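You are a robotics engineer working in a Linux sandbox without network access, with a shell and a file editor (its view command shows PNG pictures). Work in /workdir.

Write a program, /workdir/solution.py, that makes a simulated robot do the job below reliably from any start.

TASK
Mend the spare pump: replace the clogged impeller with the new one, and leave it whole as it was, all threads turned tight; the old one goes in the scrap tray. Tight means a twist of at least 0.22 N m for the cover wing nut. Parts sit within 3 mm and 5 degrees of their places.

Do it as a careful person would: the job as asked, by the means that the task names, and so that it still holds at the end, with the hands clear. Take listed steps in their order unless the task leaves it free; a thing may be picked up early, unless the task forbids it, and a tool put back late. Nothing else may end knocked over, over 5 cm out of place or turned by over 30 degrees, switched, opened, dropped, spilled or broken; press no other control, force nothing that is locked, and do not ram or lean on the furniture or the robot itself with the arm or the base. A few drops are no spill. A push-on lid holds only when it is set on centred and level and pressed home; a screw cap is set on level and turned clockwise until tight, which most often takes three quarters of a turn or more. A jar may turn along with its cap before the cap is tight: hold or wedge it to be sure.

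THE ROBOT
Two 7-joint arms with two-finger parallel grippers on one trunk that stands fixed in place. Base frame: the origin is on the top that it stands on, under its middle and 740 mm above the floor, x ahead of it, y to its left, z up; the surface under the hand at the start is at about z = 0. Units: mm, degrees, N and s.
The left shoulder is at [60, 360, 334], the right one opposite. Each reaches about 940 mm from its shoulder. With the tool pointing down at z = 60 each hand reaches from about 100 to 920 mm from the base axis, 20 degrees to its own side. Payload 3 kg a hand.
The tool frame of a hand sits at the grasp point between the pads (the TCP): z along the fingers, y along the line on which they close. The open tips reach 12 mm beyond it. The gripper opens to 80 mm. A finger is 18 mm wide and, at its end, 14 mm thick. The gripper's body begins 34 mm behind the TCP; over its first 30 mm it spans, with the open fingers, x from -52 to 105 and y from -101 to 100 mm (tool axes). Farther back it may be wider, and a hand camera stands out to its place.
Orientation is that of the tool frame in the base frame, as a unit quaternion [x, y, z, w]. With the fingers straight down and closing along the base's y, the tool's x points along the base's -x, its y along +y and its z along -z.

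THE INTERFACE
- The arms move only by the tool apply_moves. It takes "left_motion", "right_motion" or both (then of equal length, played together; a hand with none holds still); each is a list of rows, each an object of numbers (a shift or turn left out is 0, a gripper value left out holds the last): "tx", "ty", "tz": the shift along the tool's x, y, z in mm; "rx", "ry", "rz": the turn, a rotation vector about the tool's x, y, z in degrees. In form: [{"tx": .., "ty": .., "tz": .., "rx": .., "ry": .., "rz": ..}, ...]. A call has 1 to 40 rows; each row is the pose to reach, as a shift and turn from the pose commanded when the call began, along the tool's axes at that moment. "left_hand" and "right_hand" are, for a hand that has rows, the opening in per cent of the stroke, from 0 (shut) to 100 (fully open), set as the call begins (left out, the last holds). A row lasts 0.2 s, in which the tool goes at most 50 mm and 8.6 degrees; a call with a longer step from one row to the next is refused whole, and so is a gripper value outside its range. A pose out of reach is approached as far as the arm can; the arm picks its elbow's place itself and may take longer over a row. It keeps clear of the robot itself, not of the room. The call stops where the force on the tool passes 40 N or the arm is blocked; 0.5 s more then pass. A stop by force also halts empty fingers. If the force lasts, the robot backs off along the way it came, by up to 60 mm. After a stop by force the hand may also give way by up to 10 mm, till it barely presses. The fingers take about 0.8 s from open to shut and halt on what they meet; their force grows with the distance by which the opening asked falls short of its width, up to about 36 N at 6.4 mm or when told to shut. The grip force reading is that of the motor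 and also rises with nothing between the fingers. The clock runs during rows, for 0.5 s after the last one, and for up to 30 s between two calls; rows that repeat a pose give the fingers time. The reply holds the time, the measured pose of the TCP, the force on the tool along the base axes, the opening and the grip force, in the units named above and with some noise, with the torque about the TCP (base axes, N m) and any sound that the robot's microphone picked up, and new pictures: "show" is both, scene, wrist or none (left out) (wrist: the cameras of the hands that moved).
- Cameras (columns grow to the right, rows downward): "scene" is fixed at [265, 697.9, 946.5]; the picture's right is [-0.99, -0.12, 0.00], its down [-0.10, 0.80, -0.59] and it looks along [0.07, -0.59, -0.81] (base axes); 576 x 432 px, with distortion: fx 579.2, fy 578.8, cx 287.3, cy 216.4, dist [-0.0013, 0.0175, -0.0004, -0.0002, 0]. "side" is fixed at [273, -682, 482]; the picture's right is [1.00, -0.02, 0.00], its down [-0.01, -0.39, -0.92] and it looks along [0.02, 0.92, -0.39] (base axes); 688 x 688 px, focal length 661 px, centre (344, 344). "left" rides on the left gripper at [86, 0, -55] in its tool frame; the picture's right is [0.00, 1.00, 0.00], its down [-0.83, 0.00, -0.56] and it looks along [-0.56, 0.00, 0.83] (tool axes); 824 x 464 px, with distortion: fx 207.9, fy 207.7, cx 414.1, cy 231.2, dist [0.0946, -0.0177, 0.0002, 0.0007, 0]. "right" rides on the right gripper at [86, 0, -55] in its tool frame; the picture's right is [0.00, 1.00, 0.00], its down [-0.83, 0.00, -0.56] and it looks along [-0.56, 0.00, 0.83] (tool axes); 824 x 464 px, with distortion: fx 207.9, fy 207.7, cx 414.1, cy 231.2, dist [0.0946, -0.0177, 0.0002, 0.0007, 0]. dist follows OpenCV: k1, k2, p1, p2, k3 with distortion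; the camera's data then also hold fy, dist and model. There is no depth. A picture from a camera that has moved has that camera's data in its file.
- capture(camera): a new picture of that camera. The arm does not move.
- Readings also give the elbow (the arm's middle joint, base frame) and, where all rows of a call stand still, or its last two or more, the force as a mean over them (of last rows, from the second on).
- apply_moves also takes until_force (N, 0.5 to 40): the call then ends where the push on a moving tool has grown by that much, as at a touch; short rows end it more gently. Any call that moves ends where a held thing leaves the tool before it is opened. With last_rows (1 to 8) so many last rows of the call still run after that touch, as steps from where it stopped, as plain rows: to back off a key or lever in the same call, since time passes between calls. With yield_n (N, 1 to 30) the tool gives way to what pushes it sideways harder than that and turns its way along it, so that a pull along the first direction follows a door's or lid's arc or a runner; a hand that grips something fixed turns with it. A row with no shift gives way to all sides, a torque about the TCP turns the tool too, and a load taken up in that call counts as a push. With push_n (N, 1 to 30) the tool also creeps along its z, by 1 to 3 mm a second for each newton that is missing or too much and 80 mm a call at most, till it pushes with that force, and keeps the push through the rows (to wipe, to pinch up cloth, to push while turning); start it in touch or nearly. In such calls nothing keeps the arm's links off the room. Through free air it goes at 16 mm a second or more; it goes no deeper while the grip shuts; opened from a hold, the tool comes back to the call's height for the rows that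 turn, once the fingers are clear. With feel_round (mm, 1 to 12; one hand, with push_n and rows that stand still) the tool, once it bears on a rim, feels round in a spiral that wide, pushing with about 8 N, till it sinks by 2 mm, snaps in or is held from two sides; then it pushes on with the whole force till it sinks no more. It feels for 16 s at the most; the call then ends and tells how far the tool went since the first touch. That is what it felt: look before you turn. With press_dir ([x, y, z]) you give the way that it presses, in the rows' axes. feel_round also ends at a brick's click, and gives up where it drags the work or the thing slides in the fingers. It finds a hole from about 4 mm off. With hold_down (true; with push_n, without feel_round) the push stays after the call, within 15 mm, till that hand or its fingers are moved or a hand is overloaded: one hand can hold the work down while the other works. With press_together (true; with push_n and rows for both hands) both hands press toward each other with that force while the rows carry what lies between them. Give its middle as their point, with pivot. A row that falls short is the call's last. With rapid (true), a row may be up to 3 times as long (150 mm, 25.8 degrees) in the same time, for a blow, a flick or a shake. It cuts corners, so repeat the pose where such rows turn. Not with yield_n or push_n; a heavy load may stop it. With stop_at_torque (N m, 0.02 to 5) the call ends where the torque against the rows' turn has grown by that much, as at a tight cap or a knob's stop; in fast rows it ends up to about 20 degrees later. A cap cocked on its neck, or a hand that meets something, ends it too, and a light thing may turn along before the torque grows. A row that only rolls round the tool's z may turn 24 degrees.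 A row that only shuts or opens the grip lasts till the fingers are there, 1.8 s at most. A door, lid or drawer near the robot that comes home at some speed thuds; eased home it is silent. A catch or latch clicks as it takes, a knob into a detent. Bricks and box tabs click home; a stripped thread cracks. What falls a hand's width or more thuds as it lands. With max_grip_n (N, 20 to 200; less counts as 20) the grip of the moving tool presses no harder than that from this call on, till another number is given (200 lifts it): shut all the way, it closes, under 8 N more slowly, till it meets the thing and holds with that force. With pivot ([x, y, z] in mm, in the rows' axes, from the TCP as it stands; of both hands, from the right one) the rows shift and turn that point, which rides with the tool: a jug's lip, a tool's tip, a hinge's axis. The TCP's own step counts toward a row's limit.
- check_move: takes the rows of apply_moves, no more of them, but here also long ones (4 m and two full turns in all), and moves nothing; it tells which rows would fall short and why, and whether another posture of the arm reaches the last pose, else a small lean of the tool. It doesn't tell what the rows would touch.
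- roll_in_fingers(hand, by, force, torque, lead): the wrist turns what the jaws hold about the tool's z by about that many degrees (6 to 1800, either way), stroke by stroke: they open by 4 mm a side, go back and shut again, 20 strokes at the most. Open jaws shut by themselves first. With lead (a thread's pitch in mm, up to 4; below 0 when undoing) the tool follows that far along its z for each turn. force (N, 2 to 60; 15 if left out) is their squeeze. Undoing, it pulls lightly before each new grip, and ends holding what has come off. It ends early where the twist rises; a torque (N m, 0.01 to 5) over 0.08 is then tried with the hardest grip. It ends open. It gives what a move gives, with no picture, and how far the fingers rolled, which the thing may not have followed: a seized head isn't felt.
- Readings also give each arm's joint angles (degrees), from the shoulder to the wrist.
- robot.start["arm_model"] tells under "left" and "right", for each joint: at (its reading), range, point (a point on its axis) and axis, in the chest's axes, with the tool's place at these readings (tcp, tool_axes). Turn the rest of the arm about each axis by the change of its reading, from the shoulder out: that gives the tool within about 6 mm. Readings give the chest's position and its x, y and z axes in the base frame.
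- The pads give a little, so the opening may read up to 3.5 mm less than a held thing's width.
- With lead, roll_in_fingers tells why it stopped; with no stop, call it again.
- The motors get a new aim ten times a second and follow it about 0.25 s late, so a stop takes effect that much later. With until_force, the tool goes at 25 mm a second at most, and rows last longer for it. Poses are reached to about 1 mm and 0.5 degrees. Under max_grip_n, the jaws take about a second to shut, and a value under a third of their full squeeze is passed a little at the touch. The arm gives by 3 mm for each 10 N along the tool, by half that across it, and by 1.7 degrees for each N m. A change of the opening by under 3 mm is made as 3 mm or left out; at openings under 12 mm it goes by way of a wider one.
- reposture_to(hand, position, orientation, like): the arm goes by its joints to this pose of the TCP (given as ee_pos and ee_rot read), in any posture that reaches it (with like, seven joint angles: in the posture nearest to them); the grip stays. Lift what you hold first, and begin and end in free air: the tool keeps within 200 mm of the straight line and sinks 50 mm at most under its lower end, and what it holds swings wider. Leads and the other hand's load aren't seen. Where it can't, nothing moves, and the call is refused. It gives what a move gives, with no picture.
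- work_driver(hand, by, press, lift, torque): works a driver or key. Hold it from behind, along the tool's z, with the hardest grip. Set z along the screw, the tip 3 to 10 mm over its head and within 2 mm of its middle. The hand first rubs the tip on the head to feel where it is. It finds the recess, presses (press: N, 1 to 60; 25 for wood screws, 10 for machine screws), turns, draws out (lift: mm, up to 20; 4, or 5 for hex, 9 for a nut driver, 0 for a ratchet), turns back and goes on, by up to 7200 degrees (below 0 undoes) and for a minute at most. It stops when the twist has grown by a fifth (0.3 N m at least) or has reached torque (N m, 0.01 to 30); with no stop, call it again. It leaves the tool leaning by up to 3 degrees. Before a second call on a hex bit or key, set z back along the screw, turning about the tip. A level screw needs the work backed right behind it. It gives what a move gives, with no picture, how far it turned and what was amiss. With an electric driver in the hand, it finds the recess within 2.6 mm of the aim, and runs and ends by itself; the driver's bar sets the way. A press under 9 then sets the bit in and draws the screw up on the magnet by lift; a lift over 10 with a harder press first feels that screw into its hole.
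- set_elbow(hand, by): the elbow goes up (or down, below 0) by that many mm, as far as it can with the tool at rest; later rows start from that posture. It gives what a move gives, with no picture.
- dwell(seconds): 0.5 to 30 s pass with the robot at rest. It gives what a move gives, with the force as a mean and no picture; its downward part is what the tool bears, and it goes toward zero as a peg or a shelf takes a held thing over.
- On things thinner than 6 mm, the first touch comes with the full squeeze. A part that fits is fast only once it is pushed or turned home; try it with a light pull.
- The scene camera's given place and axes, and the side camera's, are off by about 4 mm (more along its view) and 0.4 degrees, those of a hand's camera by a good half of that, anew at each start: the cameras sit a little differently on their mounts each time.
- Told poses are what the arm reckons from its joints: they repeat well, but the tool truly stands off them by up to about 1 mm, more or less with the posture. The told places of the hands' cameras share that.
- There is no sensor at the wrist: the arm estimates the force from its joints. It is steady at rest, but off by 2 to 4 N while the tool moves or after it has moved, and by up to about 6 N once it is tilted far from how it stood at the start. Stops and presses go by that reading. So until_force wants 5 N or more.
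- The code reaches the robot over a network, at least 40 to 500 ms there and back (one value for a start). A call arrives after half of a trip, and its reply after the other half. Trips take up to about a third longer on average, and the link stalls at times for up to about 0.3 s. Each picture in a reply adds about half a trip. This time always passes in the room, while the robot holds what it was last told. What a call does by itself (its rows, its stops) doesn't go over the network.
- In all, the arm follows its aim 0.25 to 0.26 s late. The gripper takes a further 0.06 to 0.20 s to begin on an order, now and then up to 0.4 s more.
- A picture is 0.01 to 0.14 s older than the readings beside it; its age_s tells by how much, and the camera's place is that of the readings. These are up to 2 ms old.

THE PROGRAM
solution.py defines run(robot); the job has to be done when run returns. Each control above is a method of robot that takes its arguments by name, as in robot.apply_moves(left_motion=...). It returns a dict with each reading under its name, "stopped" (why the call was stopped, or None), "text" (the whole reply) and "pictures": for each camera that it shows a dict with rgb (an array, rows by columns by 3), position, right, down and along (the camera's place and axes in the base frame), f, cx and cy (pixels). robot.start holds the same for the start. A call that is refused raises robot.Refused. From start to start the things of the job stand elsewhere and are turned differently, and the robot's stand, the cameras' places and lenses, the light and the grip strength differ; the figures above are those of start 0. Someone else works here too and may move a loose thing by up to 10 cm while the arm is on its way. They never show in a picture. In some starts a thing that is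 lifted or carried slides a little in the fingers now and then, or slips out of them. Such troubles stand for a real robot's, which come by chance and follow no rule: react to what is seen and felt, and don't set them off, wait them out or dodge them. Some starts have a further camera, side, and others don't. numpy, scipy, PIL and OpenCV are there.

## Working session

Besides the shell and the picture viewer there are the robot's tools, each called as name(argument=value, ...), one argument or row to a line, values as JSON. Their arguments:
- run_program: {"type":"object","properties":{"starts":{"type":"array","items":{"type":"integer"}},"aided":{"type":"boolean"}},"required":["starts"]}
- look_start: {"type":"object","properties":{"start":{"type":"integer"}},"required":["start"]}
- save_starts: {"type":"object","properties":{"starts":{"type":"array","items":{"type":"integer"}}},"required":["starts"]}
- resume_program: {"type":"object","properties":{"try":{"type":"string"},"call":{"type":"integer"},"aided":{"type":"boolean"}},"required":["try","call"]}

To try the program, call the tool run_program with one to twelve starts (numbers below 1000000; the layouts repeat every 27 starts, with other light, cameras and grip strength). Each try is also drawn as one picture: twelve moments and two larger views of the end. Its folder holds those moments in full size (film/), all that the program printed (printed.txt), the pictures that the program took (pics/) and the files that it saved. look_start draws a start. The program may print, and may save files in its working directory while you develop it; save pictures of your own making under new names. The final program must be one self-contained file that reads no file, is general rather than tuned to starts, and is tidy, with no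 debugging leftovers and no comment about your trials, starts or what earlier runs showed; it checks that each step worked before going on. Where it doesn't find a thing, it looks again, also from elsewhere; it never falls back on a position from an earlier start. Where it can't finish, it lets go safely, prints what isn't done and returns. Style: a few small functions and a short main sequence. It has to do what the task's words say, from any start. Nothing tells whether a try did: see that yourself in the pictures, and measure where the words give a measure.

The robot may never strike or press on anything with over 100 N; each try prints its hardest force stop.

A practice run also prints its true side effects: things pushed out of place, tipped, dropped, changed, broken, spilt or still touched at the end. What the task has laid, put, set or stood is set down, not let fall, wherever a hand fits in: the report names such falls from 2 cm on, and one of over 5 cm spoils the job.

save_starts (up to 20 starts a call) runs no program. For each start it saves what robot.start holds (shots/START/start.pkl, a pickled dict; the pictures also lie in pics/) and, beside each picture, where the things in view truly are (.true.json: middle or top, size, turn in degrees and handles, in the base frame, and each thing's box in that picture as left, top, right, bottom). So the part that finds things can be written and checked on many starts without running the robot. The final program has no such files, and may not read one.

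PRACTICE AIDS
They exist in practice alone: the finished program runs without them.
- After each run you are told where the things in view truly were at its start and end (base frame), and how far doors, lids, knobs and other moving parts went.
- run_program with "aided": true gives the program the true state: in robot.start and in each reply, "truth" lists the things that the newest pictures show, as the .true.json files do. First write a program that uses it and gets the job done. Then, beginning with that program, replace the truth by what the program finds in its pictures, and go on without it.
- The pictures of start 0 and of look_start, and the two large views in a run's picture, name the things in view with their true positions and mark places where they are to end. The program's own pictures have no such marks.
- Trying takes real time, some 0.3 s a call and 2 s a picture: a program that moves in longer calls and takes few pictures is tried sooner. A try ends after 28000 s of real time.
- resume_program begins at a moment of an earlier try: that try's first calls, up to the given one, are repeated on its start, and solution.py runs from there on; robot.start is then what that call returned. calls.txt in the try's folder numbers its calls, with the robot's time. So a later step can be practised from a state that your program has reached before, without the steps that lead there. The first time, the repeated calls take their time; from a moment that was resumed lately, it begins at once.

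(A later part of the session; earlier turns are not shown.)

```bash
cd /workdir; cat > tools.py <<'E'
import pickle, json, numpy as np, cv2, glob, os
def load(s): return pickle.load(open(f'/workdir/shots/{s}/start.pkl','rb'))
def truth(s): return json.load(open(f'/workdir/shots/{s}/pics/000_scene.true.json'))['things']
E
python3 -c "
from tools import *
d=load(0)
for k,v in d.items():
    if k=='pictures':
        for c,p in v.items(): print(c,{a:(b.shape if a=='rgb' else b) for a,b in p.items()})
    else: print(k,v)
for s in range(40):
    d=load(s)
    print(s,list(d['pictures']),d['left_ee_pos'],d['right_ee_pos'],d['chest position'],d['pictures']['scene']['position'])
    for t in truth(s): print('    ',t['name'],t.get('centre',t.get('top')),t['size'],t['yaw'],t.get('foot_top_z'))
"
```

```text
stopped None
text time_s: 0.0
left_ee_pos: [460.9, 498.0, 406.7]
left_ee_rot: [0.001, 1.0, 0.0, 0.001]
left_force: [0.1, 0.1, 0.1]
left_moment: [0.0, 0.01, 0.0]
left_finger_gap: 80.0
left_gripper_force: 0.0
left_joint angles: [-17.5, -24.3, -1.3, 132.6, -0.6, 71.6, -18.6]
left_elbow: [7.1, 345.0, 656.1]
right_ee_pos: [563.3, -10.7, 382.0]
right_ee_rot: [0.0, 1.0, 0.0, 0.0]
right_force: [0.0, -0.1, 0.2]
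right_moment: [0.0, 0.0, 0.0]
right_finger_gap: 80.0
right_gripper_force: 0.1
right_joint angles: [30.2, 9.7, 4.9, 98.7, -0.9, 71.6, 35.3]
right_elbow: [172.0, -285.8, 632.1]
chest position: [-0.1, -0.1, 333.9]
chest axes: [[1.0, 0.0, 0.0], [0.0, 1.0, 0.0], [0.0, 0.0, 1.0]]
time_s 0.0
left_ee_pos [460.9, 498.0, 406.7]
left_ee_rot [0.001, 1.0, 0.0, 0.001]
left_force [0.1, 0.1, 0.1]
left_moment [0.0, 0.01, 0.0]
left_finger_gap 80.0
left_gripper_force 0.0
left_joint angles [-17.5, -24.3, -1.3, 132.6, -0.6, 71.6, -18.6]
left_elbow [7.1, 345.0, 656.1]
right_ee_pos [563.3, -10.7, 382.0]
right_ee_rot [0.0, 1.0, 0.0, 0.0]
right_force [0.0, -0.1, 0.2]
right_moment [0.0, 0.0, 0.0]
right_finger_gap 80.0
right_gripper_force 0.1
right_joint angles [30.2, 9.7, 4.9, 98.7, -0.9, 71.6, 35.3]
right_elbow [172.0, -285.8, 632.1]
chest position [-0.1, -0.1, 333.9]
chest axes [[1.0, 0.0, 0.0], [0.0, 1.0, 0.0], [0.0, 0.0, 1.0]]
scene {'position': array([265. , 697.9, 946.5]), 'right': array([-0.9923, -0.1241,  0.    ]), 'down': array([-0.1   ,  0.7994, -0.5925]), 'along': array([ 0.0735, -0.5879, -0.8056]), 'f': 579.2, 'cx': 287.3, 'cy': 216.4, 'fy': 578.8, 'dist': array([-0.0013,  0.0175, -0.0004, -0.0002,  0.    ]), 'model': 'radial', 'age_s': 0.103, 'rgb': (432, 576, 3)}
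right {'position': array([477.5, -11.1, 437.5]), 'right': array([-0.e+00,  1.e+00, -6.e-04]), 'down': array([8.263e-01, 3.000e-04, 5.633e-01]), 'along': array([ 5.633e-01, -5.000e-04, -8.263e-01]), 'f': 207.9, 'cx': 414.1, 'cy': 231.2, 'fy': 207.7, 'dist': array([ 0.0946, -0.0177,  0.0002,  0.0007,  0.    ]), 'model': 'radial', 'age_s': 0.125, 'rgb': (464, 824, 3)}
left {'position': array([374.8, 498.9, 461.5]), 'right': array([0.0012, 1.    , 0.    ]), 'down': array([ 0.8255, -0.001 ,  0.5645]), 'along': array([ 5.645e-01, -6.000e-04, -8.255e-01]), 'f': 207.9, 'cx': 414.1, 'cy': 231.2, 'fy': 207.7, 'dist': array([ 0.0946, -0.0177,  0.0002,  0.0007,  0.    ]), 'model': 'radial', 'age_s': 0.105, 'rgb': (464, 824, 3)}
side {'position': array([ 273., -682.,  482.]), 'right': array([ 0.9997, -0.0227,  0.    ]), 'down': array([-0.0089, -0.39  , -0.9208]), 'along': array([ 0.0209,  0.9205, -0.3901]), 'f': 660.8, 'cx': 344.0, 'cy': 344.0, 'age_s': 0.101, 'rgb': (688, 688, 3)}
arm_model {'left': {'at': [-17.5, -24.31, -1.3, 132.63, -0.56, 71.6, -18.58], 'range': [[-164.0, 164.0], [-99.0, 99.0], [-164.0, 164.0], [6.0, 174.0], [-164.0, 164.0], [-33.0, 179.0], [-209.0, 119.0]], 'point': [[60.0, 360.0, 0.0], [60.0, 360.0, 0.0], [-64.1, 320.9, 288.0], [7.0, 345.3, 322.0], [377.0, 470.0, 279.6], [377.0, 470.0, 279.6], [460.6, 498.0, 172.7]], 'axis': [[0.0, 0.0, -1.0], [-0.3007, 0.9537, 0.0], [0.3927, 0.1238, -0.9113], [-0.3204, 0.9472, -0.0094], [-0.9002, -0.3014, 0.3143], [-0.3175, 0.9482, -0.0002], [-0.0014, -0.0003, 1.0]], 'slides': [False, False, False, False, False, False, False], 'tcp': [460.8, 498.0, 72.7], 'tool_axes': [[-1.0, 0.0012, -0.0014], [0.0012, 1.0, 0.0003], [0.0014, 0.0003, -1.0]]}, 'right': {'at': [30.25, 9.69, 4.9, 98.73, -0.87, 71.64, 35.35], 'range': [[-164.0, 164.0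], [-99.0, 99.0], [-164.0, 164.0], [6.0, 174.0], [-164.0, 164.0], [-33.0, 179.0], [-209.0, 119.0]], 'point': [[60.0, -360.0, 0.0], [60.0, -360.0, 0.0], [105.9, -333.2, 311.5], [172.4, -286.3, 297.7], [491.5, -61.4, 254.9], [491.5, -61.4, 254.9], [563.3, -10.5, 147.9]], 'axis': [[0.0, 0.0, 1.0], [-0.5038, 0.8638, 0.0], [0.1453, 0.0848, 0.9857], [-0.5747, 0.8183, 0.0144], [0.774, 0.5491, -0.3152], [-0.5786, 0.8156, -0.0001], [-0.0002, -0.0002, -1.0]], 'slides': [False, False, False, False, False, False, False], 'tcp': [563.3, -10.6, 47.9], 'tool_axes': [[-1.0, -0.0001, 0.0002], [-0.0001, 1.0, -0.0002], [-0.0002, -0.0002, -1.0]]}}
0 ['scene', 'right', 'left', 'side'] [460.9, 498.0, 406.7] [563.3, -10.7, 382.0] [-0.1, -0.1, 333.9] [265.  697.9 946.5]
     new impeller [138.0, -53.0, 15.0] [72.0, 69.0, 30.0] -27.0 [0.0, 30.0]
     pump cover [245.0, 150.0, 106.0] [164.0, 112.0, 51.0] -90.0 [80.0, 131.0]
     shaft cap [245.0, 150.0, 105.0] [21.0, 21.0, 16.0] -90.0 [97.0, 113.0]
     cover wing nut [245.0, 218.0, 105.0] [39.0, 17.0, 23.0] -90.0 [94.0, 116.0]
     cover wing nut [245.0, 82.0, 105.0] [39.0, 17.0, 23.0] -90.0 [94.0, 116.0]
     scrap [307.0, -58.0, 4.0] [144.0, 114.0] -76.0 None
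     pump leaflet [567.0, 267.0, 133.0] [420.0, 193.0, 265.0] -73.0 [0.0, 265.0]
1 ['scene', 'right', 'left', 'side'] [370.5, 495.2, 415.2] [484.3, 28.7, 413.9] [-0.1, -0.1, 333.9] [ 106.1 1004.5  638.9]
     new impeller [124.0, 36.0, 15.0] [72.0, 69.0, 30.0] 54.0 [0.0, 30.0]
     pump cover [295.0, 200.0, 106.0] [164.0, 112.0, 51.0] -90.0 [80.0, 131.0]
     shaft cap [295.0, 200.0, 105.0] [21.0, 21.0, 16.0] -90.0 [97.0, 113.0]
     cover wing nut [295.0, 268.0, 105.0] [39.0, 17.0, 23.0] -90.0 [94.0, 116.0]
     cover wing nut [295.0, 132.0, 105.0] [39.0, 17.0, 23.0] -90.0 [94.0, 116.0]
     scrap [438.0, -15.0, 4.0] [144.0, 114.0] -92.0 None
     pump leaflet [622.0, 198.0, 133.0] [420.0, 193.0, 265.0] -91.0 [0.0, 265.0]
     scrap tray [438.0, -15.0, 14.0] [150.0, 120.0, 28.0] -92.0 [0.0, 28.0]
2 ['scene', 'right', 'left', 'side'] [512.8, 433.8, 326.6] [523.2, -56.9, 360.1] [0.1, 0.1, 334.0] [-167.  -395.9  831.5]
     new impeller [139.0, -84.0, 15.0] [72.0, 69.0, 30.0] -174.0 [0.0, 30.0]
     pump cover [195.0, 150.0, 106.0] [164.0, 112.0, 51.0] -90.0 [80.0, 131.0]
     shaft cap [195.0, 150.0, 105.0] [21.0, 21.0, 16.0] -90.0 [97.0, 113.0]
     cover wing nut [195.0, 218.0, 105.0] [39.0, 17.0, 23.0] -90.0 [94.0, 116.0]
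     cover wing nut [195.0, 82.0, 105.0] [39.0, 17.0, 23.0] -90.0 [94.0, 116.0]
     clogged impeller [195.0, 150.0, 81.0] [72.0, 69.0, 30.0] -90.0 [66.0, 96.0]
     scrap [260.0, -103.0, 4.0] [144.0, 114.0] -92.0 None
     pump leaflet [522.0, 96.0, 133.0] [420.0, 193.0, 265.0] -98.0 [0.0, 265.0]
     scrap tray [260.0, -103.0, 14.0] [150.0, 120.0, 28.0] -92.0 [0.0, 28.0]
3 ['scene', 'right', 'left', 'side'] [484.2, 405.5, 384.2] [556.1, -63.7, 314.5] [-0.1, -0.0, 333.8] [ 169.4 1123.   885.8]
     new impeller [223.0, -61.0, 15.0] [72.0, 69.0, 30.0] -81.0 [0.0, 30.0]
     pump cover [295.0, 150.0, 106.0] [164.0, 112.0, 51.0] -90.0 [80.0, 131.0]
     cover wing nut [295.0, 218.0, 105.0] [39.0, 17.0, 23.0] -90.0 [94.0, 116.0]
     cover wing nut [295.0, 82.0, 105.0] [39.0, 17.0, 23.0] -90.0 [94.0, 116.0]
     scrap [427.0, -68.0, 4.0] [144.0, 114.0] -85.0 None
     pump leaflet [648.0, 115.0, 133.0] [420.0, 193.0, 265.0] -84.0 [0.0, 265.0]
     scrap tray [427.0, -68.0, 14.0] [150.0, 120.0, 28.0] -85.0 [0.0, 28.0]
     spare pump body [308.0, 150.0, 53.0] [160.0, 177.0, 106.0] -90.0 [0.0, 106.0]
4 ['scene', 'right', 'left', 'side'] [433.3, 513.1, 410.0] [550.6, 100.5, 313.7] [0.0, -0.0, 334.0] [141.1 883.1 713.3]
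     new impeller [218.0, 48.0, 15.0] [72.0, 69.0, 30.0] -136.0 [0.0, 30.0]
     pump cover [245.0, 200.0, 106.0] [164.0, 112.0, 51.0] -90.0 [80.0, 131.0]
     shaft cap [245.0, 200.0, 105.0] [21.0, 21.0, 16.0] -90.0 [97.0, 113.0]
     cover wing nut [245.0, 268.0, 105.0] [39.0, 17.0, 23.0] -90.0 [94.0, 116.0]
     cover wing nut [245.0, 132.0, 105.0] [39.0, 17.0, 23.0] -90.0 [94.0, 116.0]
     scrap [345.0, -30.0, 4.0] [144.0, 114.0] -90.0 None
     pump leaflet [577.0, 207.0, 133.0] [420.0, 193.0, 265.0] -75.0 [0.0, 265.0]
     scrap tray [345.0, -30.0, 14.0] [150.0, 120.0, 28.0] -90.0 [0.0, 28.0]
     spare pump body [258.0, 200.0, 53.0] [160.0, 177.0, 106.0] -90.0 [0.0, 106.0]
5 ['scene', 'right', 'left', 'side'] [449.4, 499.3, 310.4] [484.7, 14.2, 383.9] [-0.1, 0.1, 334.0] [ 177.9  251.6 1109.1]
     new impeller [239.0, 53.0, 15.0] [72.0, 69.0, 30.0] 13.0 [0.0, 30.0]
     pump cover [295.0, 200.0, 106.0] [164.0, 112.0, 51.0] -90.0 [80.0, 131.0]
     shaft cap [295.0, 200.0, 105.0] [21.0, 21.0, 16.0] -90.0 [97.0, 113.0]
     cover wing nut [295.0, 268.0, 105.0] [39.0, 17.0, 23.0] -90.0 [94.0, 116.0]
     cover wing nut [295.0, 132.0, 105.0] [39.0, 17.0, 23.0] -90.0 [94.0, 116.0]
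     clogged impeller [295.0, 200.0, 81.0] [72.0, 69.0, 30.0] -90.0 [66.0, 96.0]
     scrap [409.0, -72.0, 4.0] [144.0, 114.0] -106.0 None
     pump leaflet [532.0, 278.0, 133.0] [420.0, 193.0, 265.0] -94.0 [0.0, 265.0]
     scrap tray [409.0, -72.0, 14.0] [150.0, 120.0, 28.0] -106.0 [0.0, 28.0]
     spare pump body [308.0, 200.0, 53.0] [160.0, 177.0, 106.0] -90.0 [0.0, 106.0]
6 ['scene', 'right', 'left', 'side'] [469.6, 509.4, 389.5] [482.9, -37.8, 378.9] [0.1, 0.1, 334.0] [ 80.  820.5 844.6]
     new impeller [248.0, 4.0, 15.0] [72.0, 69.0, 30.0] -107.0 [0.0, 30.0]
     pump cover [295.0, 200.0, 106.0] [164.0, 112.0, 51.0] -90.0 [80.0, 131.0]
     shaft cap [295.0, 200.0, 105.0] [21.0, 21.0, 16.0] -90.0 [97.0, 113.0]
     cover wing nut [295.0, 268.0, 105.0] [39.0, 17.0, 23.0] -90.0 [94.0, 116.0]
     cover wing nut [295.0, 132.0, 105.0] [39.0, 17.0, 23.0] -90.0 [94.0, 116.0]
     scrap [472.0, -35.0, 4.0] [144.0, 114.0] -76.0 None
     scrap tray [472.0, -35.0, 14.0] [150.0, 120.0, 28.0] -76.0 [0.0, 28.0]
     pump leaflet [579.0, 325.0, 133.0] [420.0, 193.0, 265.0] -92.0 [0.0, 265.0]
7 ['scene', 'right', 'left', 'side'] [403.3, 542.2, 409.0] [628.6, 10.4, 379.9] [0.2, 0.1, 334.0] [-130.9 -314.4  856.3]
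     new impeller [119.0, -11.0, 15.0] [72.0, 69.0, 30.0] -34.0 [0.0, 30.0]
     pump cover [195.0, 200.0, 106.0] [164.0, 112.0, 51.0] -90.0 [80.0, 131.0]
     cover wing nut [195.0, 268.0, 105.0] [39.0, 17.0, 23.0] -90.0 [94.0, 116.0]
     cover wing nut [195.0, 132.0, 105.0] [39.0, 17.0, 23.0] -90.0 [94.0, 116.0]
     scrap [272.0, 9.0, 4.0] [144.0, 114.0] -96.0 None
     pump leaflet [557.0, 267.0, 133.0] [420.0, 193.0, 265.0] -79.0 [0.0, 265.0]
8 ['scene', 'right', 'left', 'side'] [424.8, 521.4, 377.0] [581.5, -14.2, 344.3] [-0.2, -0.2, 334.0] [  24.4  308.1 1021.3]
     new impeller [237.0, 45.0, 15.0] [72.0, 69.0, 30.0] 10.0 [0.0, 30.0]
     pump cover [295.0, 200.0, 106.0] [164.0, 112.0, 51.0] -90.0 [80.0, 131.0]
     shaft cap [295.0, 200.0, 105.0] [21.0, 21.0, 16.0] -90.0 [97.0, 113.0]
     cover wing nut [295.0, 268.0, 105.0] [39.0, 17.0, 23.0] -90.0 [94.0, 116.0]
     cover wing nut [295.0, 132.0, 105.0] [39.0, 17.0, 23.0] -90.0 [94.0, 116.0]
     scrap [403.0, -17.0, 4.0] [144.0, 114.0] -86.0 None
     pump leaflet [604.0, 201.0, 133.0] [420.0, 193.0, 265.0] -91.0 [0.0, 265.0]
     scrap tray [403.0, -17.0, 14.0] [150.0, 120.0, 28.0] -86.0 [0.0, 28.0]
9 ['scene', 'right', 'left', 'side'] [471.6, 403.1, 400.8] [651.5, -47.4, 406.4] [-0.1, 0.1, 334.1] [249.2 924.6 664. ]
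     new impeller [114.0, -15.0, 15.0] [72.0, 69.0, 30.0] 76.0 [0.0, 30.0]
     pump cover [245.0, 150.0, 106.0] [164.0, 112.0, 51.0] -90.0 [80.0, 131.0]
     shaft cap [245.0, 150.0, 105.0] [21.0, 21.0, 16.0] -90.0 [97.0, 113.0]
     cover wing nut [245.0, 218.0, 105.0] [39.0, 17.0, 23.0] -90.0 [94.0, 116.0]
     cover wing nut [245.0, 82.0, 105.0] [39.0, 17.0, 23.0] -90.0 [94.0, 116.0]
     scrap [382.0, -68.0, 4.0] [144.0, 114.0] -70.0 None
     pump leaflet [518.0, 257.0, 133.0] [420.0, 193.0, 265.0] -87.0 [0.0, 265.0]
10 ['scene', 'right', 'left', 'side'] [527.3, 429.4, 395.0] [485.1, -24.5, 325.8] [0.2, 0.0, 334.1] [114.4 892.5 709.5]
     new impeller [149.0, -61.0, 15.0] [72.0, 69.0, 30.0] -67.0 [0.0, 30.0]
     pump cover [245.0, 150.0, 106.0] [164.0, 112.0, 51.0] -90.0 [80.0, 131.0]
     cover wing nut [245.0, 218.0, 105.0] [39.0, 17.0, 23.0] -90.0 [94.0, 116.0]
     cover wing nut [245.0, 82.0, 105.0] [39.0, 17.0, 23.0] -90.0 [94.0, 116.0]
     scrap [355.0, -106.0, 4.0] [144.0, 114.0] -118.0 None
     scrap tray [355.0, -106.0, 14.0] [150.0, 120.0, 28.0] -118.0 [0.0, 28.0]
     pump leaflet [557.0, 259.0, 133.0] [420.0, 193.0, 265.0] -95.0 [0.0, 265.0]
     spare pump body [258.0, 150.0, 53.0] [160.0, 177.0, 106.0] -90.0 [0.0, 106.0]
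11 ['scene', 'right', 'left', 'side'] [529.4, 375.9, 322.1] [478.7, -80.0, 367.2] [0.1, 0.1, 333.9] [ -47.3 -301.2  905.8]
     new impeller [213.0, -11.0, 15.0] [72.0, 69.0, 30.0] 138.0 [0.0, 30.0]
     pump cover [245.0, 150.0, 106.0] [164.0, 112.0, 51.0] -90.0 [80.0, 131.0]
     shaft cap [245.0, 150.0, 105.0] [21.0, 21.0, 16.0] -90.0 [97.0, 113.0]
     cover wing nut [245.0, 218.0, 105.0] [39.0, 17.0, 23.0] -90.0 [94.0, 116.0]
     cover wing nut [245.0, 82.0, 105.0] [39.0, 17.0, 23.0] -90.0 [94.0, 116.0]
     scrap [393.0, -92.0, 4.0] [144.0, 114.0] -83.0 None
     pump leaflet [591.0, 73.0, 133.0] [420.0, 193.0, 265.0] -88.0 [0.0, 265.0]
     scrap tray [393.0, -92.0, 14.0] [150.0, 120.0, 28.0] -83.0 [0.0, 28.0]
12 ['scene', 'right', 'left', 'side'] [392.5, 572.0, 416.1] [482.6, 44.7, 401.5] [-0.0, 0.1, 333.9] [-529.9 -583.8  839.5]
     new impeller [86.0, 186.0, 15.0] [72.0, 69.0, 30.0] 5.0 [0.0, 30.0]
     pump cover [245.0, 200.0, 106.0] [164.0, 112.0, 51.0] -90.0 [80.0, 131.0]
     shaft cap [245.0, 200.0, 105.0] [21.0, 21.0, 16.0] -90.0 [97.0, 113.0]
     cover wing nut [245.0, 268.0, 105.0] [39.0, 17.0, 23.0] -90.0 [94.0, 116.0]
     cover wing nut [245.0, 132.0, 105.0] [39.0, 17.0, 23.0] -90.0 [94.0, 116.0]
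     scrap [263.0, 6.0, 4.0] [144.0, 114.0] -66.0 None
     pump leaflet [576.0, 268.0, 133.0] [420.0, 193.0, 265.0] -86.0 [0.0, 265.0]
13 ['scene', 'right', 'left', 'side'] [415.6, 519.8, 371.7] [554.4, 87.1, 343.2] [-0.2, 0.0, 334.2] [  25.5  320.4 1052.3]
     new impeller [98.0, 98.0, 15.0] [72.0, 69.0, 30.0] 10.0 [0.0, 30.0]
     pump cover [295.0, 200.0, 106.0] [164.0, 112.0, 51.0] -90.0 [80.0, 131.0]
     shaft cap [295.0, 200.0, 105.0] [21.0, 21.0, 16.0] -90.0 [97.0, 113.0]
     cover wing nut [295.0, 268.0, 105.0] [39.0, 17.0, 23.0] -90.0 [94.0, 116.0]
     cover wing nut [295.0, 132.0, 105.0] [39.0, 17.0, 23.0] -90.0 [94.0, 116.0]
     scrap [332.0, 1.0, 4.0] [144.0, 114.0] -109.0 None
     pump leaflet [609.0, 200.0, 133.0] [420.0, 193.0, 265.0] -89.0 [0.0, 265.0]
     scrap tray [332.0, 1.0, 14.0] [150.0, 120.0, 28.0] -109.0 [0.0, 28.0]
     spare pump body [308.0, 200.0, 53.0] [160.0, 177.0, 106.0] -90.0 [0.0, 106.0]
14 ['scene', 'right', 'left', 'side'] [424.5, 463.9, 381.1] [482.3, -53.6, 384.7] [-0.1, -0.1, 334.0] [ -71.7   67.9 1035.6]
     new impeller [144.0, -96.0, 15.0] [72.0, 69.0, 30.0] 146.0 [0.0, 30.0]
     pump cover [195.0, 150.0, 106.0] [164.0, 112.0, 51.0] -90.0 [80.0, 131.0]
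     shaft cap [195.0, 150.0, 105.0] [21.0, 21.0, 16.0] -90.0 [97.0, 113.0]
     cover wing nut [195.0, 218.0, 105.0] [39.0, 17.0, 23.0] -90.0 [94.0, 116.0]
     cover wing nut [195.0, 82.0, 105.0] [39.0, 17.0, 23.0] -90.0 [94.0, 116.0]
     scrap [278.0, -72.0, 4.0] [144.0, 114.0] -98.0 None
     pump leaflet [521.0, 201.0, 133.0] [420.0, 193.0, 265.0] -99.0 [0.0, 265.0]
< truncated lines 179-226 >
... [377.5, 557.9, 416.3] [538.8, 106.4, 324.3] [0.1, 0.1, 334.2] [ 306.5  314.3 1059.1]
     new impeller [283.0, 391.0, 15.0] [72.0, 69.0, 30.0] 68.0 [0.0, 30.0]
     pump cover [295.0, 200.0, 106.0] [164.0, 112.0, 51.0] -90.0 [80.0, 131.0]
     shaft cap [295.0, 200.0, 105.0] [21.0, 21.0, 16.0] -90.0 [97.0, 113.0]
     cover wing nut [295.0, 268.0, 105.0] [39.0, 17.0, 23.0] -90.0 [94.0, 116.0]
     cover wing nut [295.0, 132.0, 105.0] [39.0, 17.0, 23.0] -90.0 [94.0, 116.0]
     clogged impeller [295.0, 200.0, 81.0] [72.0, 69.0, 30.0] -90.0 [66.0, 96.0]
     scrap [263.0, -27.0, 4.0] [144.0, 114.0] -76.0 None
     pump leaflet [588.0, 293.0, 133.0] [420.0, 193.0, 265.0] -86.0 [0.0, 265.0]
     spare pump body [308.0, 200.0, 53.0] [160.0, 177.0, 106.0] -90.0 [0.0, 106.0]
     scrap tray [263.0, -27.0, 14.0] [150.0, 120.0, 28.0] -76.0 [0.0, 28.0]
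21 ['scene', 'right', 'left', 'side'] [436.2, 487.4, 416.1] [551.8, 94.7, 318.4] [-0.0, 0.0, 334.1] [ -85.  -244.7  918.2]
     new impeller [101.0, 132.0, 15.0] [72.0, 69.0, 30.0] -164.0 [0.0, 30.0]
     pump cover [245.0, 200.0, 106.0] [164.0, 112.0, 51.0] -90.0 [80.0, 131.0]
     shaft cap [245.0, 200.0, 105.0] [21.0, 21.0, 16.0] -90.0 [97.0, 113.0]
     cover wing nut [245.0, 268.0, 105.0] [39.0, 17.0, 23.0] -90.0 [94.0, 116.0]
     cover wing nut [245.0, 132.0, 105.0] [39.0, 17.0, 23.0] -90.0 [94.0, 116.0]
     scrap [322.0, -37.0, 4.0] [144.0, 114.0] -92.0 None
     pump leaflet [598.0, 201.0, 133.0] [420.0, 193.0, 265.0] -104.0 [0.0, 265.0]
     scrap tray [322.0, -37.0, 14.0] [150.0, 120.0, 28.0] -92.0 [0.0, 28.0]
     spare pump body [258.0, 200.0, 53.0] [160.0, 177.0, 106.0] -90.0 [0.0, 106.0]
22 ['scene', 'right', 'left', 'side'] [469.4, 473.0, 378.9] [484.7, 20.5, 411.3] [-0.1, 0.1, 334.0] [ -62.2  137.  1079.3]
     new impeller [119.0, -12.0, 15.0] [72.0, 69.0, 30.0] 7.0 [0.0, 30.0]
     pump cover [245.0, 150.0, 106.0] [164.0, 112.0, 51.0] -90.0 [80.0, 131.0]
     shaft cap [245.0, 150.0, 105.0] [21.0, 21.0, 16.0] -90.0 [97.0, 113.0]
     cover wing nut [245.0, 218.0, 105.0] [39.0, 17.0, 23.0] -90.0 [94.0, 116.0]
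     cover wing nut [245.0, 82.0, 105.0] [39.0, 17.0, 23.0] -90.0 [94.0, 116.0]
     scrap [280.0, -49.0, 4.0] [144.0, 114.0] -117.0 None
     pump leaflet [521.0, 234.0, 133.0] [420.0, 193.0, 265.0] -98.0 [0.0, 265.0]
23 ['scene', 'right', 'left', 'side'] [521.1, 424.4, 311.0] [638.9, -117.5, 408.4] [0.1, -0.0, 333.9] [ 417.6 -600.9  746.2]
     new impeller [220.0, -8.0, 15.0] [72.0, 69.0, 30.0] 93.0 [0.0, 30.0]
     pump cover [245.0, 150.0, 106.0] [164.0, 112.0, 51.0] -90.0 [80.0, 131.0]
     shaft cap [245.0, 150.0, 105.0] [21.0, 21.0, 16.0] -90.0 [97.0, 113.0]
     cover wing nut [245.0, 218.0, 105.0] [39.0, 17.0, 23.0] -90.0 [94.0, 116.0]
     cover wing nut [245.0, 82.0, 105.0] [39.0, 17.0, 23.0] -90.0 [94.0, 116.0]
     scrap [382.0, -114.0, 4.0] [144.0, 114.0] -102.0 None
     pump leaflet [605.0, 57.0, 133.0] [420.0, 193.0, 265.0] -82.0 [0.0, 265.0]
24 ['scene', 'right', 'left', 'side'] [475.5, 411.9, 334.5] [587.5, -8.7, 326.2] [0.0, -0.0, 333.8] [136.7 932.3 650.6]
     new impeller [112.0, 3.0, 15.0] [72.0, 69.0, 30.0] -72.0 [0.0, 30.0]
     pump cover [245.0, 150.0, 106.0] [164.0, 112.0, 51.0] -90.0 [80.0, 131.0]
     cover wing nut [245.0, 218.0, 105.0] [39.0, 17.0, 23.0] -90.0 [94.0, 116.0]
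     cover wing nut [245.0, 82.0, 105.0] [39.0, 17.0, 23.0] -90.0 [94.0, 116.0]
     scrap [441.0, -77.0, 4.0] [144.0, 114.0] -120.0 None
     pump leaflet [505.0, 270.0, 133.0] [420.0, 193.0, 265.0] -100.0 [0.0, 265.0]
     scrap tray [441.0, -77.0, 14.0] [150.0, 120.0, 28.0] -120.0 [0.0, 28.0]
25 ['scene', 'right', 'left', 'side'] [543.3, -22.7, 383.0] [403.8, -514.4, 416.0] [0.0, -0.0, 334.0] [  69.9 -923.9  686.3]
     new impeller [239.0, -28.0, 15.0] [72.0, 69.0, 30.0] -1.0 [0.0, 30.0]
     pump cover [295.0, -200.0, 106.0] [164.0, 112.0, 51.0] -90.0 [80.0, 131.0]
     shaft cap [295.0, -200.0, 105.0] [21.0, 21.0, 16.0] -90.0 [97.0, 113.0]
     cover wing nut [295.0, -132.0, 105.0] [39.0, 17.0, 23.0] -90.0 [94.0, 116.0]
     cover wing nut [295.0, -268.0, 105.0] [39.0, 17.0, 23.0] -90.0 [94.0, 116.0]
     scrap [484.0, -371.0, 4.0] [144.0, 114.0] -88.0 None
     pump leaflet [670.0, -173.0, 133.0] [420.0, 193.0, 265.0] -88.0 [0.0, 265.0]
     penlight [240.0, -560.0, 11.0] [95.0, 26.0, 22.0] 1.0 [0.0, 22.0]
     scrap tray [484.0, -371.0, 14.0] [150.0, 120.0, 28.0] -88.0 [0.0, 28.0]
26 ['scene', 'right', 'left', 'side'] [480.3, 410.6, 357.7] [523.3, -47.8, 378.9] [0.0, -0.0, 334.1] [ -32.2 -327.1  935.9]
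     new impeller [154.0, 6.0, 15.0] [72.0, 69.0, 30.0] 111.0 [0.0, 30.0]
     pump cover [295.0, 150.0, 106.0] [164.0, 112.0, 51.0] -90.0 [80.0, 131.0]
     shaft cap [295.0, 150.0, 105.0] [21.0, 21.0, 16.0] -90.0 [97.0, 113.0]
     cover wing nut [295.0, 218.0, 105.0] [39.0, 17.0, 23.0] -90.0 [94.0, 116.0]
     cover wing nut [295.0, 82.0, 105.0] [39.0, 17.0, 23.0] -90.0 [94.0, 116.0]
     scrap [328.0, -53.0, 4.0] [144.0, 114.0] -109.0 None
     pump leaflet [619.0, 269.0, 133.0] [420.0, 193.0, 265.0] -93.0 [0.0, 265.0]
     scrap tray [328.0, -53.0, 14.0] [150.0, 120.0, 28.0] -109.0 [0.0, 28.0]
27 ['scene', 'right', 'left', 'side'] [443.4, 439.5, 347.0] [554.9, -62.0, 324.9] [-0.1, -0.1, 333.9] [ 194.4 -578.1  706. ]
     new impeller [138.0, -53.0, 15.0] [72.0, 69.0, 30.0] -27.0 [0.0, 30.0]
     pump cover [245.0, 150.0, 106.0] [164.0, 112.0, 51.0] -90.0 [80.0, 131.0]
     cover wing nut [245.0, 218.0, 105.0] [39.0, 17.0, 23.0] -90.0 [94.0, 116.0]
     cover wing nut [245.0, 82.0, 105.0] [39.0, 17.0, 23.0] -90.0 [94.0, 116.0]
     scrap [307.0, -58.0, 4.0] [144.0, 114.0] -76.0 None
     pump leaflet [567.0, 267.0, 133.0] [420.0, 193.0, 265.0] -73.0 [0.0, 265.0]
     scrap tray [307.0, -58.0, 14.0] [150.0, 120.0, 28.0] -76.0 [0.0, 28.0]
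28 ['scene', 'right', 'left', 'side'] [455.1, 493.8, 392.6] [484.3, -23.2, 380.0] [-0.0, 0.0, 334.1] [-238.4 -225.9  884.8]
     new impeller [124.0, 36.0, 15.0] [72.0, 69.0, 30.0] 54.0 [0.0, 30.0]
     pump cover [295.0, 200.0, 106.0] [164.0, 112.0, 51.0] -90.0 [80.0, 131.0]
     shaft cap [295.0, 200.0, 105.0] [21.0, 21.0, 16.0] -90.0 [97.0, 113.0]
     cover wing nut [295.0, 268.0, 105.0] [39.0, 17.0, 23.0] -90.0 [94.0, 116.0]
     cover wing nut [295.0, 132.0, 105.0] [39.0, 17.0, 23.0] -90.0 [94.0, 116.0]
     scrap [438.0, -15.0, 4.0] [144.0, 114.0] -92.0 None
     scrap tray [438.0, -15.0, 14.0] [150.0, 120.0, 28.0] -92.0 [0.0, 28.0]
     pump leaflet [622.0, 198.0, 133.0] [420.0, 193.0, 265.0] -91.0 [0.0, 265.0]
     spare pump body [308.0, 200.0, 53.0] [160.0, 177.0, 106.0] -90.0 [0.0, 106.0]
29 ['scene', 'right', 'left', 'side'] [484.2, 367.3, 355.8] [484.8, 0.5, 368.7] [0.0, -0.0, 334.0] [ -96.8  134.9 1036.4]
     new impeller [139.0, -84.0, 15.0] [72.0, 69.0, 30.0] -174.0 [0.0, 30.0]
     pump cover [195.0, 150.0, 106.0] [164.0, 112.0, 51.0] -90.0 [80.0, 131.0]
     shaft cap [195.0, 150.0, 105.0] [21.0, 21.0, 16.0] -90.0 [97.0, 113.0]
     cover wing nut [195.0, 218.0, 105.0] [39.0, 17.0, 23.0] -90.0 [94.0, 116.0]
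     cover wing nut [195.0, 82.0, 105.0] [39.0, 17.0, 23.0] -90.0 [94.0, 116.0]
     scrap [260.0, -103.0, 4.0] [144.0, 114.0] -92.0 None
     pump leaflet [522.0, 96.0, 133.0] [420.0, 193.0, 265.0] -98.0 [0.0, 265.0]
     scrap tray [260.0, -103.0, 14.0] [150.0, 120.0, 28.0] -92.0 [0.0, 28.0]
30 ['scene', 'right', 'left', 'side'] [427.9, 321.5, 389.1] [555.3, -90.2, 336.3] [-0.1, -0.1, 334.0] [ 76.4 601.8 829.3]
     new impeller [223.0, -61.0, 15.0] [72.0, 69.0, 30.0] -81.0 [0.0, 30.0]
     pump cover [295.0, 150.0, 106.0] [164.0, 112.0, 51.0] -90.0 [80.0, 131.0]
     shaft cap [295.0, 150.0, 105.0] [21.0, 21.0, 16.0] -90.0 [97.0, 113.0]
     cover wing nut [295.0, 218.0, 105.0] [39.0, 17.0, 23.0] -90.0 [94.0, 116.0]
     cover wing nut [295.0, 82.0, 105.0] [39.0, 17.0, 23.0] -90.0 [94.0, 116.0]
     scrap [427.0, -68.0, 4.0] [144.0, 114.0] -85.0 None
     pump leaflet [648.0, 115.0, 133.0] [420.0, 193.0, 265.0] -84.0 [0.0, 265.0]
     scrap tray [427.0, -68.0, 14.0] [150.0, 120.0, 28.0] -85.0 [0.0, 28.0]
     spare pump body [308.0, 150.0, 53.0] [160.0, 177.0, 106.0] -90.0 [0.0, 106.0]
31 ['scene', 'right', 'left', 'side'] [392.3, 545.1, 409.0] [583.3, 57.2, 345.3] [-0.1, -0.1, 333.9] [ 69.9 739.6 848.6]
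     new impeller [218.0, 48.0, 15.0] [72.0, 69.0, 30.0] -136.0 [0.0, 30.0]
     pump cover [245.0, 200.0, 106.0] [164.0, 112.0, 51.0] -90.0 [80.0, 131.0]
     shaft cap [245.0, 200.0, 105.0] [21.0, 21.0, 16.0] -90.0 [97.0, 113.0]
     cover wing nut [245.0, 268.0, 105.0] [39.0, 17.0, 23.0] -90.0 [94.0, 116.0]
     cover wing nut [245.0, 132.0, 105.0] [39.0, 17.0, 23.0] -90.0 [94.0, 116.0]
     scrap [345.0, -30.0, 4.0] [144.0, 114.0] -90.0 None
     pump leaflet [577.0, 207.0, 133.0] [420.0, 193.0, 265.0] -75.0 [0.0, 265.0]
     scrap tray [345.0, -30.0, 14.0] [150.0, 120.0, 28.0] -90.0 [0.0, 28.0]
32 ['scene', 'right', 'left', 'side'] [506.8, 446.6, 369.1] [534.6, 43.4, 308.7] [-0.0, -0.2, 334.0] [ 134.3   23.2 1064.5]
     new impeller [239.0, 53.0, 15.0] [72.0, 69.0, 30.0] 13.0 [0.0, 30.0]
     pump cover [295.0, 200.0, 106.0] [164.0, 112.0, 51.0] -90.0 [80.0, 131.0]
     shaft cap [295.0, 200.0, 105.0] [21.0, 21.0, 16.0] -90.0 [97.0, 113.0]
     cover wing nut [295.0, 268.0, 105.0] [39.0, 17.0, 23.0] -90.0 [94.0, 116.0]
     cover wing nut [295.0, 132.0, 105.0] [39.0, 17.0, 23.0] -90.0 [94.0, 116.0]
     scrap [409.0, -72.0, 4.0] [144.0, 114.0] -106.0 None
     pump leaflet [532.0, 278.0, 133.0] [420.0, 193.0, 265.0] -94.0 [0.0, 265.0]
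     scrap tray [409.0, -72.0, 14.0] [150.0, 120.0, 28.0] -106.0 [0.0, 28.0]
     spare pump body [308.0, 200.0, 53.0] [160.0, 177.0, 106.0] -90.0 [0.0, 106.0]
33 ['scene', 'right', 'left', 'side'] [508.2, 445.7, 353.1] [567.7, -63.4, 307.7] [-0.0, 0.1, 334.0] [127.7 901.5 710.4]
     new impeller [248.0, 4.0, 15.0] [72.0, 69.0, 30.0] -107.0 [0.0, 30.0]
     pump cover [295.0, 200.0, 106.0] [164.0, 112.0, 51.0] -90.0 [80.0, 131.0]
     cover wing nut [295.0, 268.0, 105.0] [39.0, 17.0, 23.0] -90.0 [94.0, 116.0]
     cover wing nut [295.0, 132.0, 105.0] [39.0, 17.0, 23.0] -90.0 [94.0, 116.0]
     scrap [472.0, -35.0, 4.0] [144.0, 114.0] -76.0 None
     pump leaflet [579.0, 325.0, 133.0] [420.0, 193.0, 265.0] -92.0 [0.0, 265.0]
     scrap tray [472.0, -35.0, 14.0] [150.0, 120.0, 28.0] -76.0 [0.0, 28.0]
34 ['scene', 'right', 'left', 'side'] [413.4, 530.0, 360.9] [551.0, 99.6, 358.4] [0.1, 0.1, 334.0] [   6.3 -285.9  914.8]
     new impeller [119.0, -11.0, 15.0] [72.0, 69.0, 30.0] -34.0 [0.0, 30.0]
     pump cover [195.0, 200.0, 106.0] [164.0, 112.0, 51.0] -90.0 [80.0, 131.0]
     shaft cap [195.0, 200.0, 105.0] [21.0, 21.0, 16.0] -90.0 [97.0, 113.0]
     cover wing nut [195.0, 268.0, 105.0] [39.0, 17.0, 23.0] -90.0 [94.0, 116.0]
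     cover wing nut [195.0, 132.0, 105.0] [39.0, 17.0, 23.0] -90.0 [94.0, 116.0]
     scrap [272.0, 10.0, 4.0] [144.0, 114.0] -96.0 None
     pump leaflet [557.0, 267.0, 133.0] [420.0, 193.0, 265.0] -79.0 [0.0, 265.0]
35 ['scene', 'right', 'left', 'side'] [428.6, 441.1, 342.7] [525.4, -27.3, 374.5] [-0.1, -0.1, 334.0] [-125.9  811.5 1142.7]
     new impeller [237.0, 44.0, 15.0] [72.0, 69.0, 30.0] 10.0 [0.0, 30.0]
     pump cover [295.0, 200.0, 106.0] [164.0, 112.0, 51.0] -90.0 [80.0, 131.0]
     shaft cap [295.0, 200.0, 105.0] [21.0, 21.0, 16.0] -90.0 [97.0, 113.0]
     cover wing nut [295.0, 268.0, 105.0] [39.0, 17.0, 23.0] -90.0 [94.0, 116.0]
     cover wing nut [295.0, 132.0, 105.0] [39.0, 17.0, 23.0] -90.0 [94.0, 116.0]
     scrap [403.0, -18.0, 4.0] [144.0, 114.0] -86.0 None
     pump leaflet [604.0, 200.0, 133.0] [420.0, 193.0, 265.0] -91.0 [0.0, 265.0]
     scrap tray [403.0, -18.0, 14.0] [150.0, 120.0, 28.0] -86.0 [0.0, 28.0]
     spare pump body [308.0, 200.0, 53.0] [160.0, 177.0, 106.0] -90.0 [0.0, 106.0]
36 ['scene', 'right', 'left', 'side'] [467.1, 421.8, 341.1] [524.2, 18.4, 359.5] [-0.1, 0.1, 333.9] [ 496.7 -906.3  813. ]
     new impeller [114.0, -15.0, 15.0] [72.0, 69.0, 30.0] 76.0 [0.0, 30.0]
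     pump cover [245.0, 150.0, 106.0] [164.0, 112.0, 51.0] -90.0 [80.0, 131.0]
     shaft cap [245.0, 150.0, 105.0] [21.0, 21.0, 16.0] -90.0 [97.0, 113.0]
     cover wing nut [245.0, 218.0, 105.0] [39.0, 17.0, 23.0] -90.0 [94.0, 116.0]
     cover wing nut [245.0, 82.0, 105.0] [39.0, 17.0, 23.0] -90.0 [94.0, 116.0]
     scrap [382.0, -68.0, 4.0] [144.0, 114.0] -70.0 None
     pump leaflet [518.0, 257.0, 133.0] [420.0, 193.0, 265.0] -87.0 [0.0, 265.0]
     scrap tray [382.0, -68.0, 14.0] [150.0, 120.0, 28.0] -70.0 [0.0, 28.0]
     spare pump body [258.0, 150.0, 53.0] [160.0, 177.0, 106.0] -90.0 [0.0, 106.0]
37 ['scene', 'right', 'left', 'side'] [464.5, 364.2, 360.6] [589.5, -17.8, 404.2] [-0.0, -0.0, 333.9] [116.7 716.6 809.9]
     new impeller [149.0, -61.0, 15.0] [72.0, 69.0, 30.0] -67.0 [0.0, 30.0]
     pump cover [245.0, 150.0, 106.0] [164.0, 112.0, 51.0] -90.0 [80.0, 131.0]
     shaft cap [245.0, 150.0, 105.0] [21.0, 21.0, 16.0] -90.0 [97.0, 113.0]
     cover wing nut [245.0, 218.0, 105.0] [39.0, 17.0, 23.0] -90.0 [94.0, 116.0]
     cover wing nut [245.0, 82.0, 105.0] [39.0, 17.0, 23.0] -90.0 [94.0, 116.0]
     scrap [354.0, -107.0, 4.0] [144.0, 114.0] -118.0 None
     pump leaflet [557.0, 259.0, 133.0] [420.0, 193.0, 265.0] -95.0 [0.0, 265.0]
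     spare pump body [258.0, 150.0, 53.0] [160.0, 177.0, 106.0] -90.0 [0.0, 106.0]
38 ['scene', 'right', 'left', 'side'] [412.5, 312.6, 374.2] [532.7, -89.2, 387.1] [0.1, 0.1, 334.0] [-99.3   7.9 889.9]
     new impeller [213.0, -11.0, 15.0] [72.0, 69.0, 30.0] 138.0 [0.0, 30.0]
     pump cover [245.0, 150.0, 106.0] [164.0, 112.0, 51.0] -90.0 [80.0, 131.0]
     shaft cap [245.0, 150.0, 105.0] [21.0, 21.0, 16.0] -90.0 [97.0, 113.0]
     cover wing nut [245.0, 218.0, 105.0] [39.0, 17.0, 23.0] -90.0 [94.0, 116.0]
     cover wing nut [245.0, 82.0, 105.0] [39.0, 17.0, 23.0] -90.0 [94.0, 116.0]
     clogged impeller [245.0, 150.0, 81.0] [72.0, 69.0, 30.0] -90.0 [66.0, 96.0]
     scrap [393.0, -92.0, 4.0] [144.0, 114.0] -83.0 None
     pump leaflet [591.0, 73.0, 133.0] [420.0, 193.0, 265.0] -88.0 [0.0, 265.0]
     scrap tray [393.0, -92.0, 14.0] [150.0, 120.0, 28.0] -83.0 [0.0, 28.0]
     spare pump body [258.0, 150.0, 53.0] [160.0, 177.0, 106.0] -90.0 [0.0, 106.0]
39 ['scene', 'right', 'left', 'side'] [416.8, 478.6, 371.1] [484.6, 2.6, 314.0] [0.0, 0.1, 333.9] [-143.6 -350.   798.8]
     new impeller [86.0, 186.0, 15.0] [72.0, 69.0, 30.0] 5.0 [0.0, 30.0]
     pump cover [245.0, 200.0, 106.0] [164.0, 112.0, 51.0] -90.0 [80.0, 131.0]
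     cover wing nut [245.0, 268.0, 105.0] [39.0, 17.0, 23.0] -90.0 [94.0, 116.0]
     cover wing nut [245.0, 132.0, 105.0] [39.0, 17.0, 23.0] -90.0 [94.0, 116.0]
     scrap [263.0, 6.0, 4.0] [144.0, 114.0] -66.0 None
     pump leaflet [576.0, 268.0, 133.0] [420.0, 193.0, 265.0] -86.0 [0.0, 265.0]
     scrap tray [263.0, 6.0, 14.0] [150.0, 120.0, 28.0] -66.0 [0.0, 28.0]
     spare pump body [258.0, 200.0, 53.0] [160.0, 177.0, 106.0] -90.0 [0.0, 106.0]
```

```bash
cd /workdir; python3 -c "
from tools import *
for s in range(27):
    d=load(s)
    T={}
    for c in ['scene','left','right','side']:
        for t in json.load(open(f'/workdir/shots/{s}/pics/000_{c}.true.json'))['things']: T[t['name']]=t
    print(s,'pump',T['pump cover']['centre'][:2],T['pump cover']['yaw'],'imp',T['new impeller']['centre'][:2],'tray',T['scrap']['top'][:2],T['scrap']['yaw'],'leaf',T['pump leaflet']['centre'][:2],T['pump leaflet']['yaw'],[ (k,T[k]['centre']) for k in T if k not in ('pump cover','new impeller','scrap','pump leaflet','scrap tray','cover wing nut','shaft cap','spare pump body','clogged impeller')])
ims=[cv2.cvtColor(load(s)['pictures']['scene']['rgb'],cv2.COLOR_RGB2BGR) for s in range(40)]
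os.makedirs('v',exist_ok=True)
for k in range(0,36,12):
    cv2.imwrite(f'v/scene{k}.png',np.vstack([np.hstack(ims[k+3*r:k+3*r+3]) for r in range(4)]))
ims=[cv2.resize(cv2.cvtColor(load(s)['pictures']['side']['rgb'],cv2.COLOR_RGB2BGR),(460,460),interpolation=cv2.INTER_AREA) for s in range(28)]
for k in (0,12):
    cv2.imwrite(f'v/side{k}.png',np.vstack([np.hstack(ims[k+4*r:k+4*r+4]) for r in range(3 if k==0 else 4)]))
"
```

```text
0 pump [245.0, 150.0] -90.0 imp [138.0, -53.0] tray [307.0, -58.0] -76.0 leaf [567.0, 267.0] -73.0 []
1 pump [295.0, 200.0] -90.0 imp [124.0, 36.0] tray [438.0, -15.0] -92.0 leaf [622.0, 198.0] -91.0 []
2 pump [195.0, 150.0] -90.0 imp [139.0, -84.0] tray [260.0, -103.0] -92.0 leaf [522.0, 96.0] -98.0 []
3 pump [295.0, 150.0] -90.0 imp [223.0, -61.0] tray [427.0, -68.0] -85.0 leaf [648.0, 115.0] -84.0 []
4 pump [245.0, 200.0] -90.0 imp [218.0, 48.0] tray [345.0, -30.0] -90.0 leaf [577.0, 207.0] -75.0 []
5 pump [295.0, 200.0] -90.0 imp [239.0, 53.0] tray [409.0, -72.0] -106.0 leaf [532.0, 278.0] -94.0 []
6 pump [295.0, 200.0] -90.0 imp [248.0, 4.0] tray [472.0, -35.0] -76.0 leaf [579.0, 325.0] -92.0 []
7 pump [195.0, 200.0] -90.0 imp [119.0, -11.0] tray [272.0, 9.0] -96.0 leaf [557.0, 267.0] -79.0 []
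8 pump [295.0, 200.0] -90.0 imp [237.0, 45.0] tray [403.0, -17.0] -86.0 leaf [604.0, 201.0] -91.0 []
9 pump [245.0, 150.0] -90.0 imp [114.0, -15.0] tray [382.0, -68.0] -70.0 leaf [518.0, 257.0] -87.0 []
10 pump [245.0, 150.0] -90.0 imp [149.0, -61.0] tray [355.0, -106.0] -118.0 leaf [557.0, 259.0] -95.0 []
11 pump [245.0, 150.0] -90.0 imp [213.0, -11.0] tray [393.0, -92.0] -83.0 leaf [591.0, 73.0] -88.0 []
12 pump [245.0, 200.0] -90.0 imp [86.0, 186.0] tray [263.0, 6.0] -66.0 leaf [576.0, 268.0] -86.0 []
13 pump [295.0, 200.0] -90.0 imp [98.0, 98.0] tray [332.0, 1.0] -109.0 leaf [609.0, 200.0] -89.0 []
14 pump [195.0, 150.0] -90.0 imp [144.0, -96.0] tray [278.0, -72.0] -98.0 leaf [521.0, 201.0] -99.0 []
15 pump [295.0, 200.0] -90.0 imp [116.0, 108.0] tray [421.0, -31.0] -98.0 leaf [614.0, 195.0] -93.0 []
16 pump [295.0, 200.0] -90.0 imp [99.0, -2.0] tray [410.0, -9.0] -41.0 leaf [667.0, 192.0] -85.0 []
17 pump [295.0, 150.0] -90.0 imp [141.0, -20.0] tray [353.0, -82.0] -86.0 leaf [658.0, 193.0] -94.0 []
18 pump [245.0, 150.0] -90.0 imp [85.0, 133.0] tray [347.0, -90.0] -84.0 leaf [544.0, 104.0] -92.0 []
19 pump [295.0, 200.0] -90.0 imp [134.0, 89.0] tray [267.0, -25.0] -72.0 leaf [538.0, 298.0] -85.0 []
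20 pump [295.0, 200.0] -90.0 imp [283.0, 391.0] tray [263.0, -27.0] -76.0 leaf [588.0, 293.0] -86.0 []
21 pump [245.0, 200.0] -90.0 imp [101.0, 132.0] tray [322.0, -37.0] -92.0 leaf [598.0, 201.0] -104.0 []
22 pump [245.0, 150.0] -90.0 imp [119.0, -12.0] tray [280.0, -49.0] -117.0 leaf [521.0, 234.0] -98.0 []
23 pump [245.0, 150.0] -90.0 imp [220.0, -8.0] tray [382.0, -114.0] -102.0 leaf [605.0, 57.0] -82.0 []
24 pump [245.0, 150.0] -90.0 imp [112.0, 3.0] tray [441.0, -77.0] -120.0 leaf [505.0, 270.0] -100.0 []
25 pump [295.0, -200.0] -90.0 imp [239.0, -28.0] tray [484.0, -371.0] -88.0 leaf [670.0, -173.0] -88.0 [('penlight', [240.0, -560.0, 11.0])]
26 pump [295.0, 150.0] -90.0 imp [154.0, 6.0] tray [328.0, -53.0] -109.0 leaf [619.0, 269.0] -93.0 []
```

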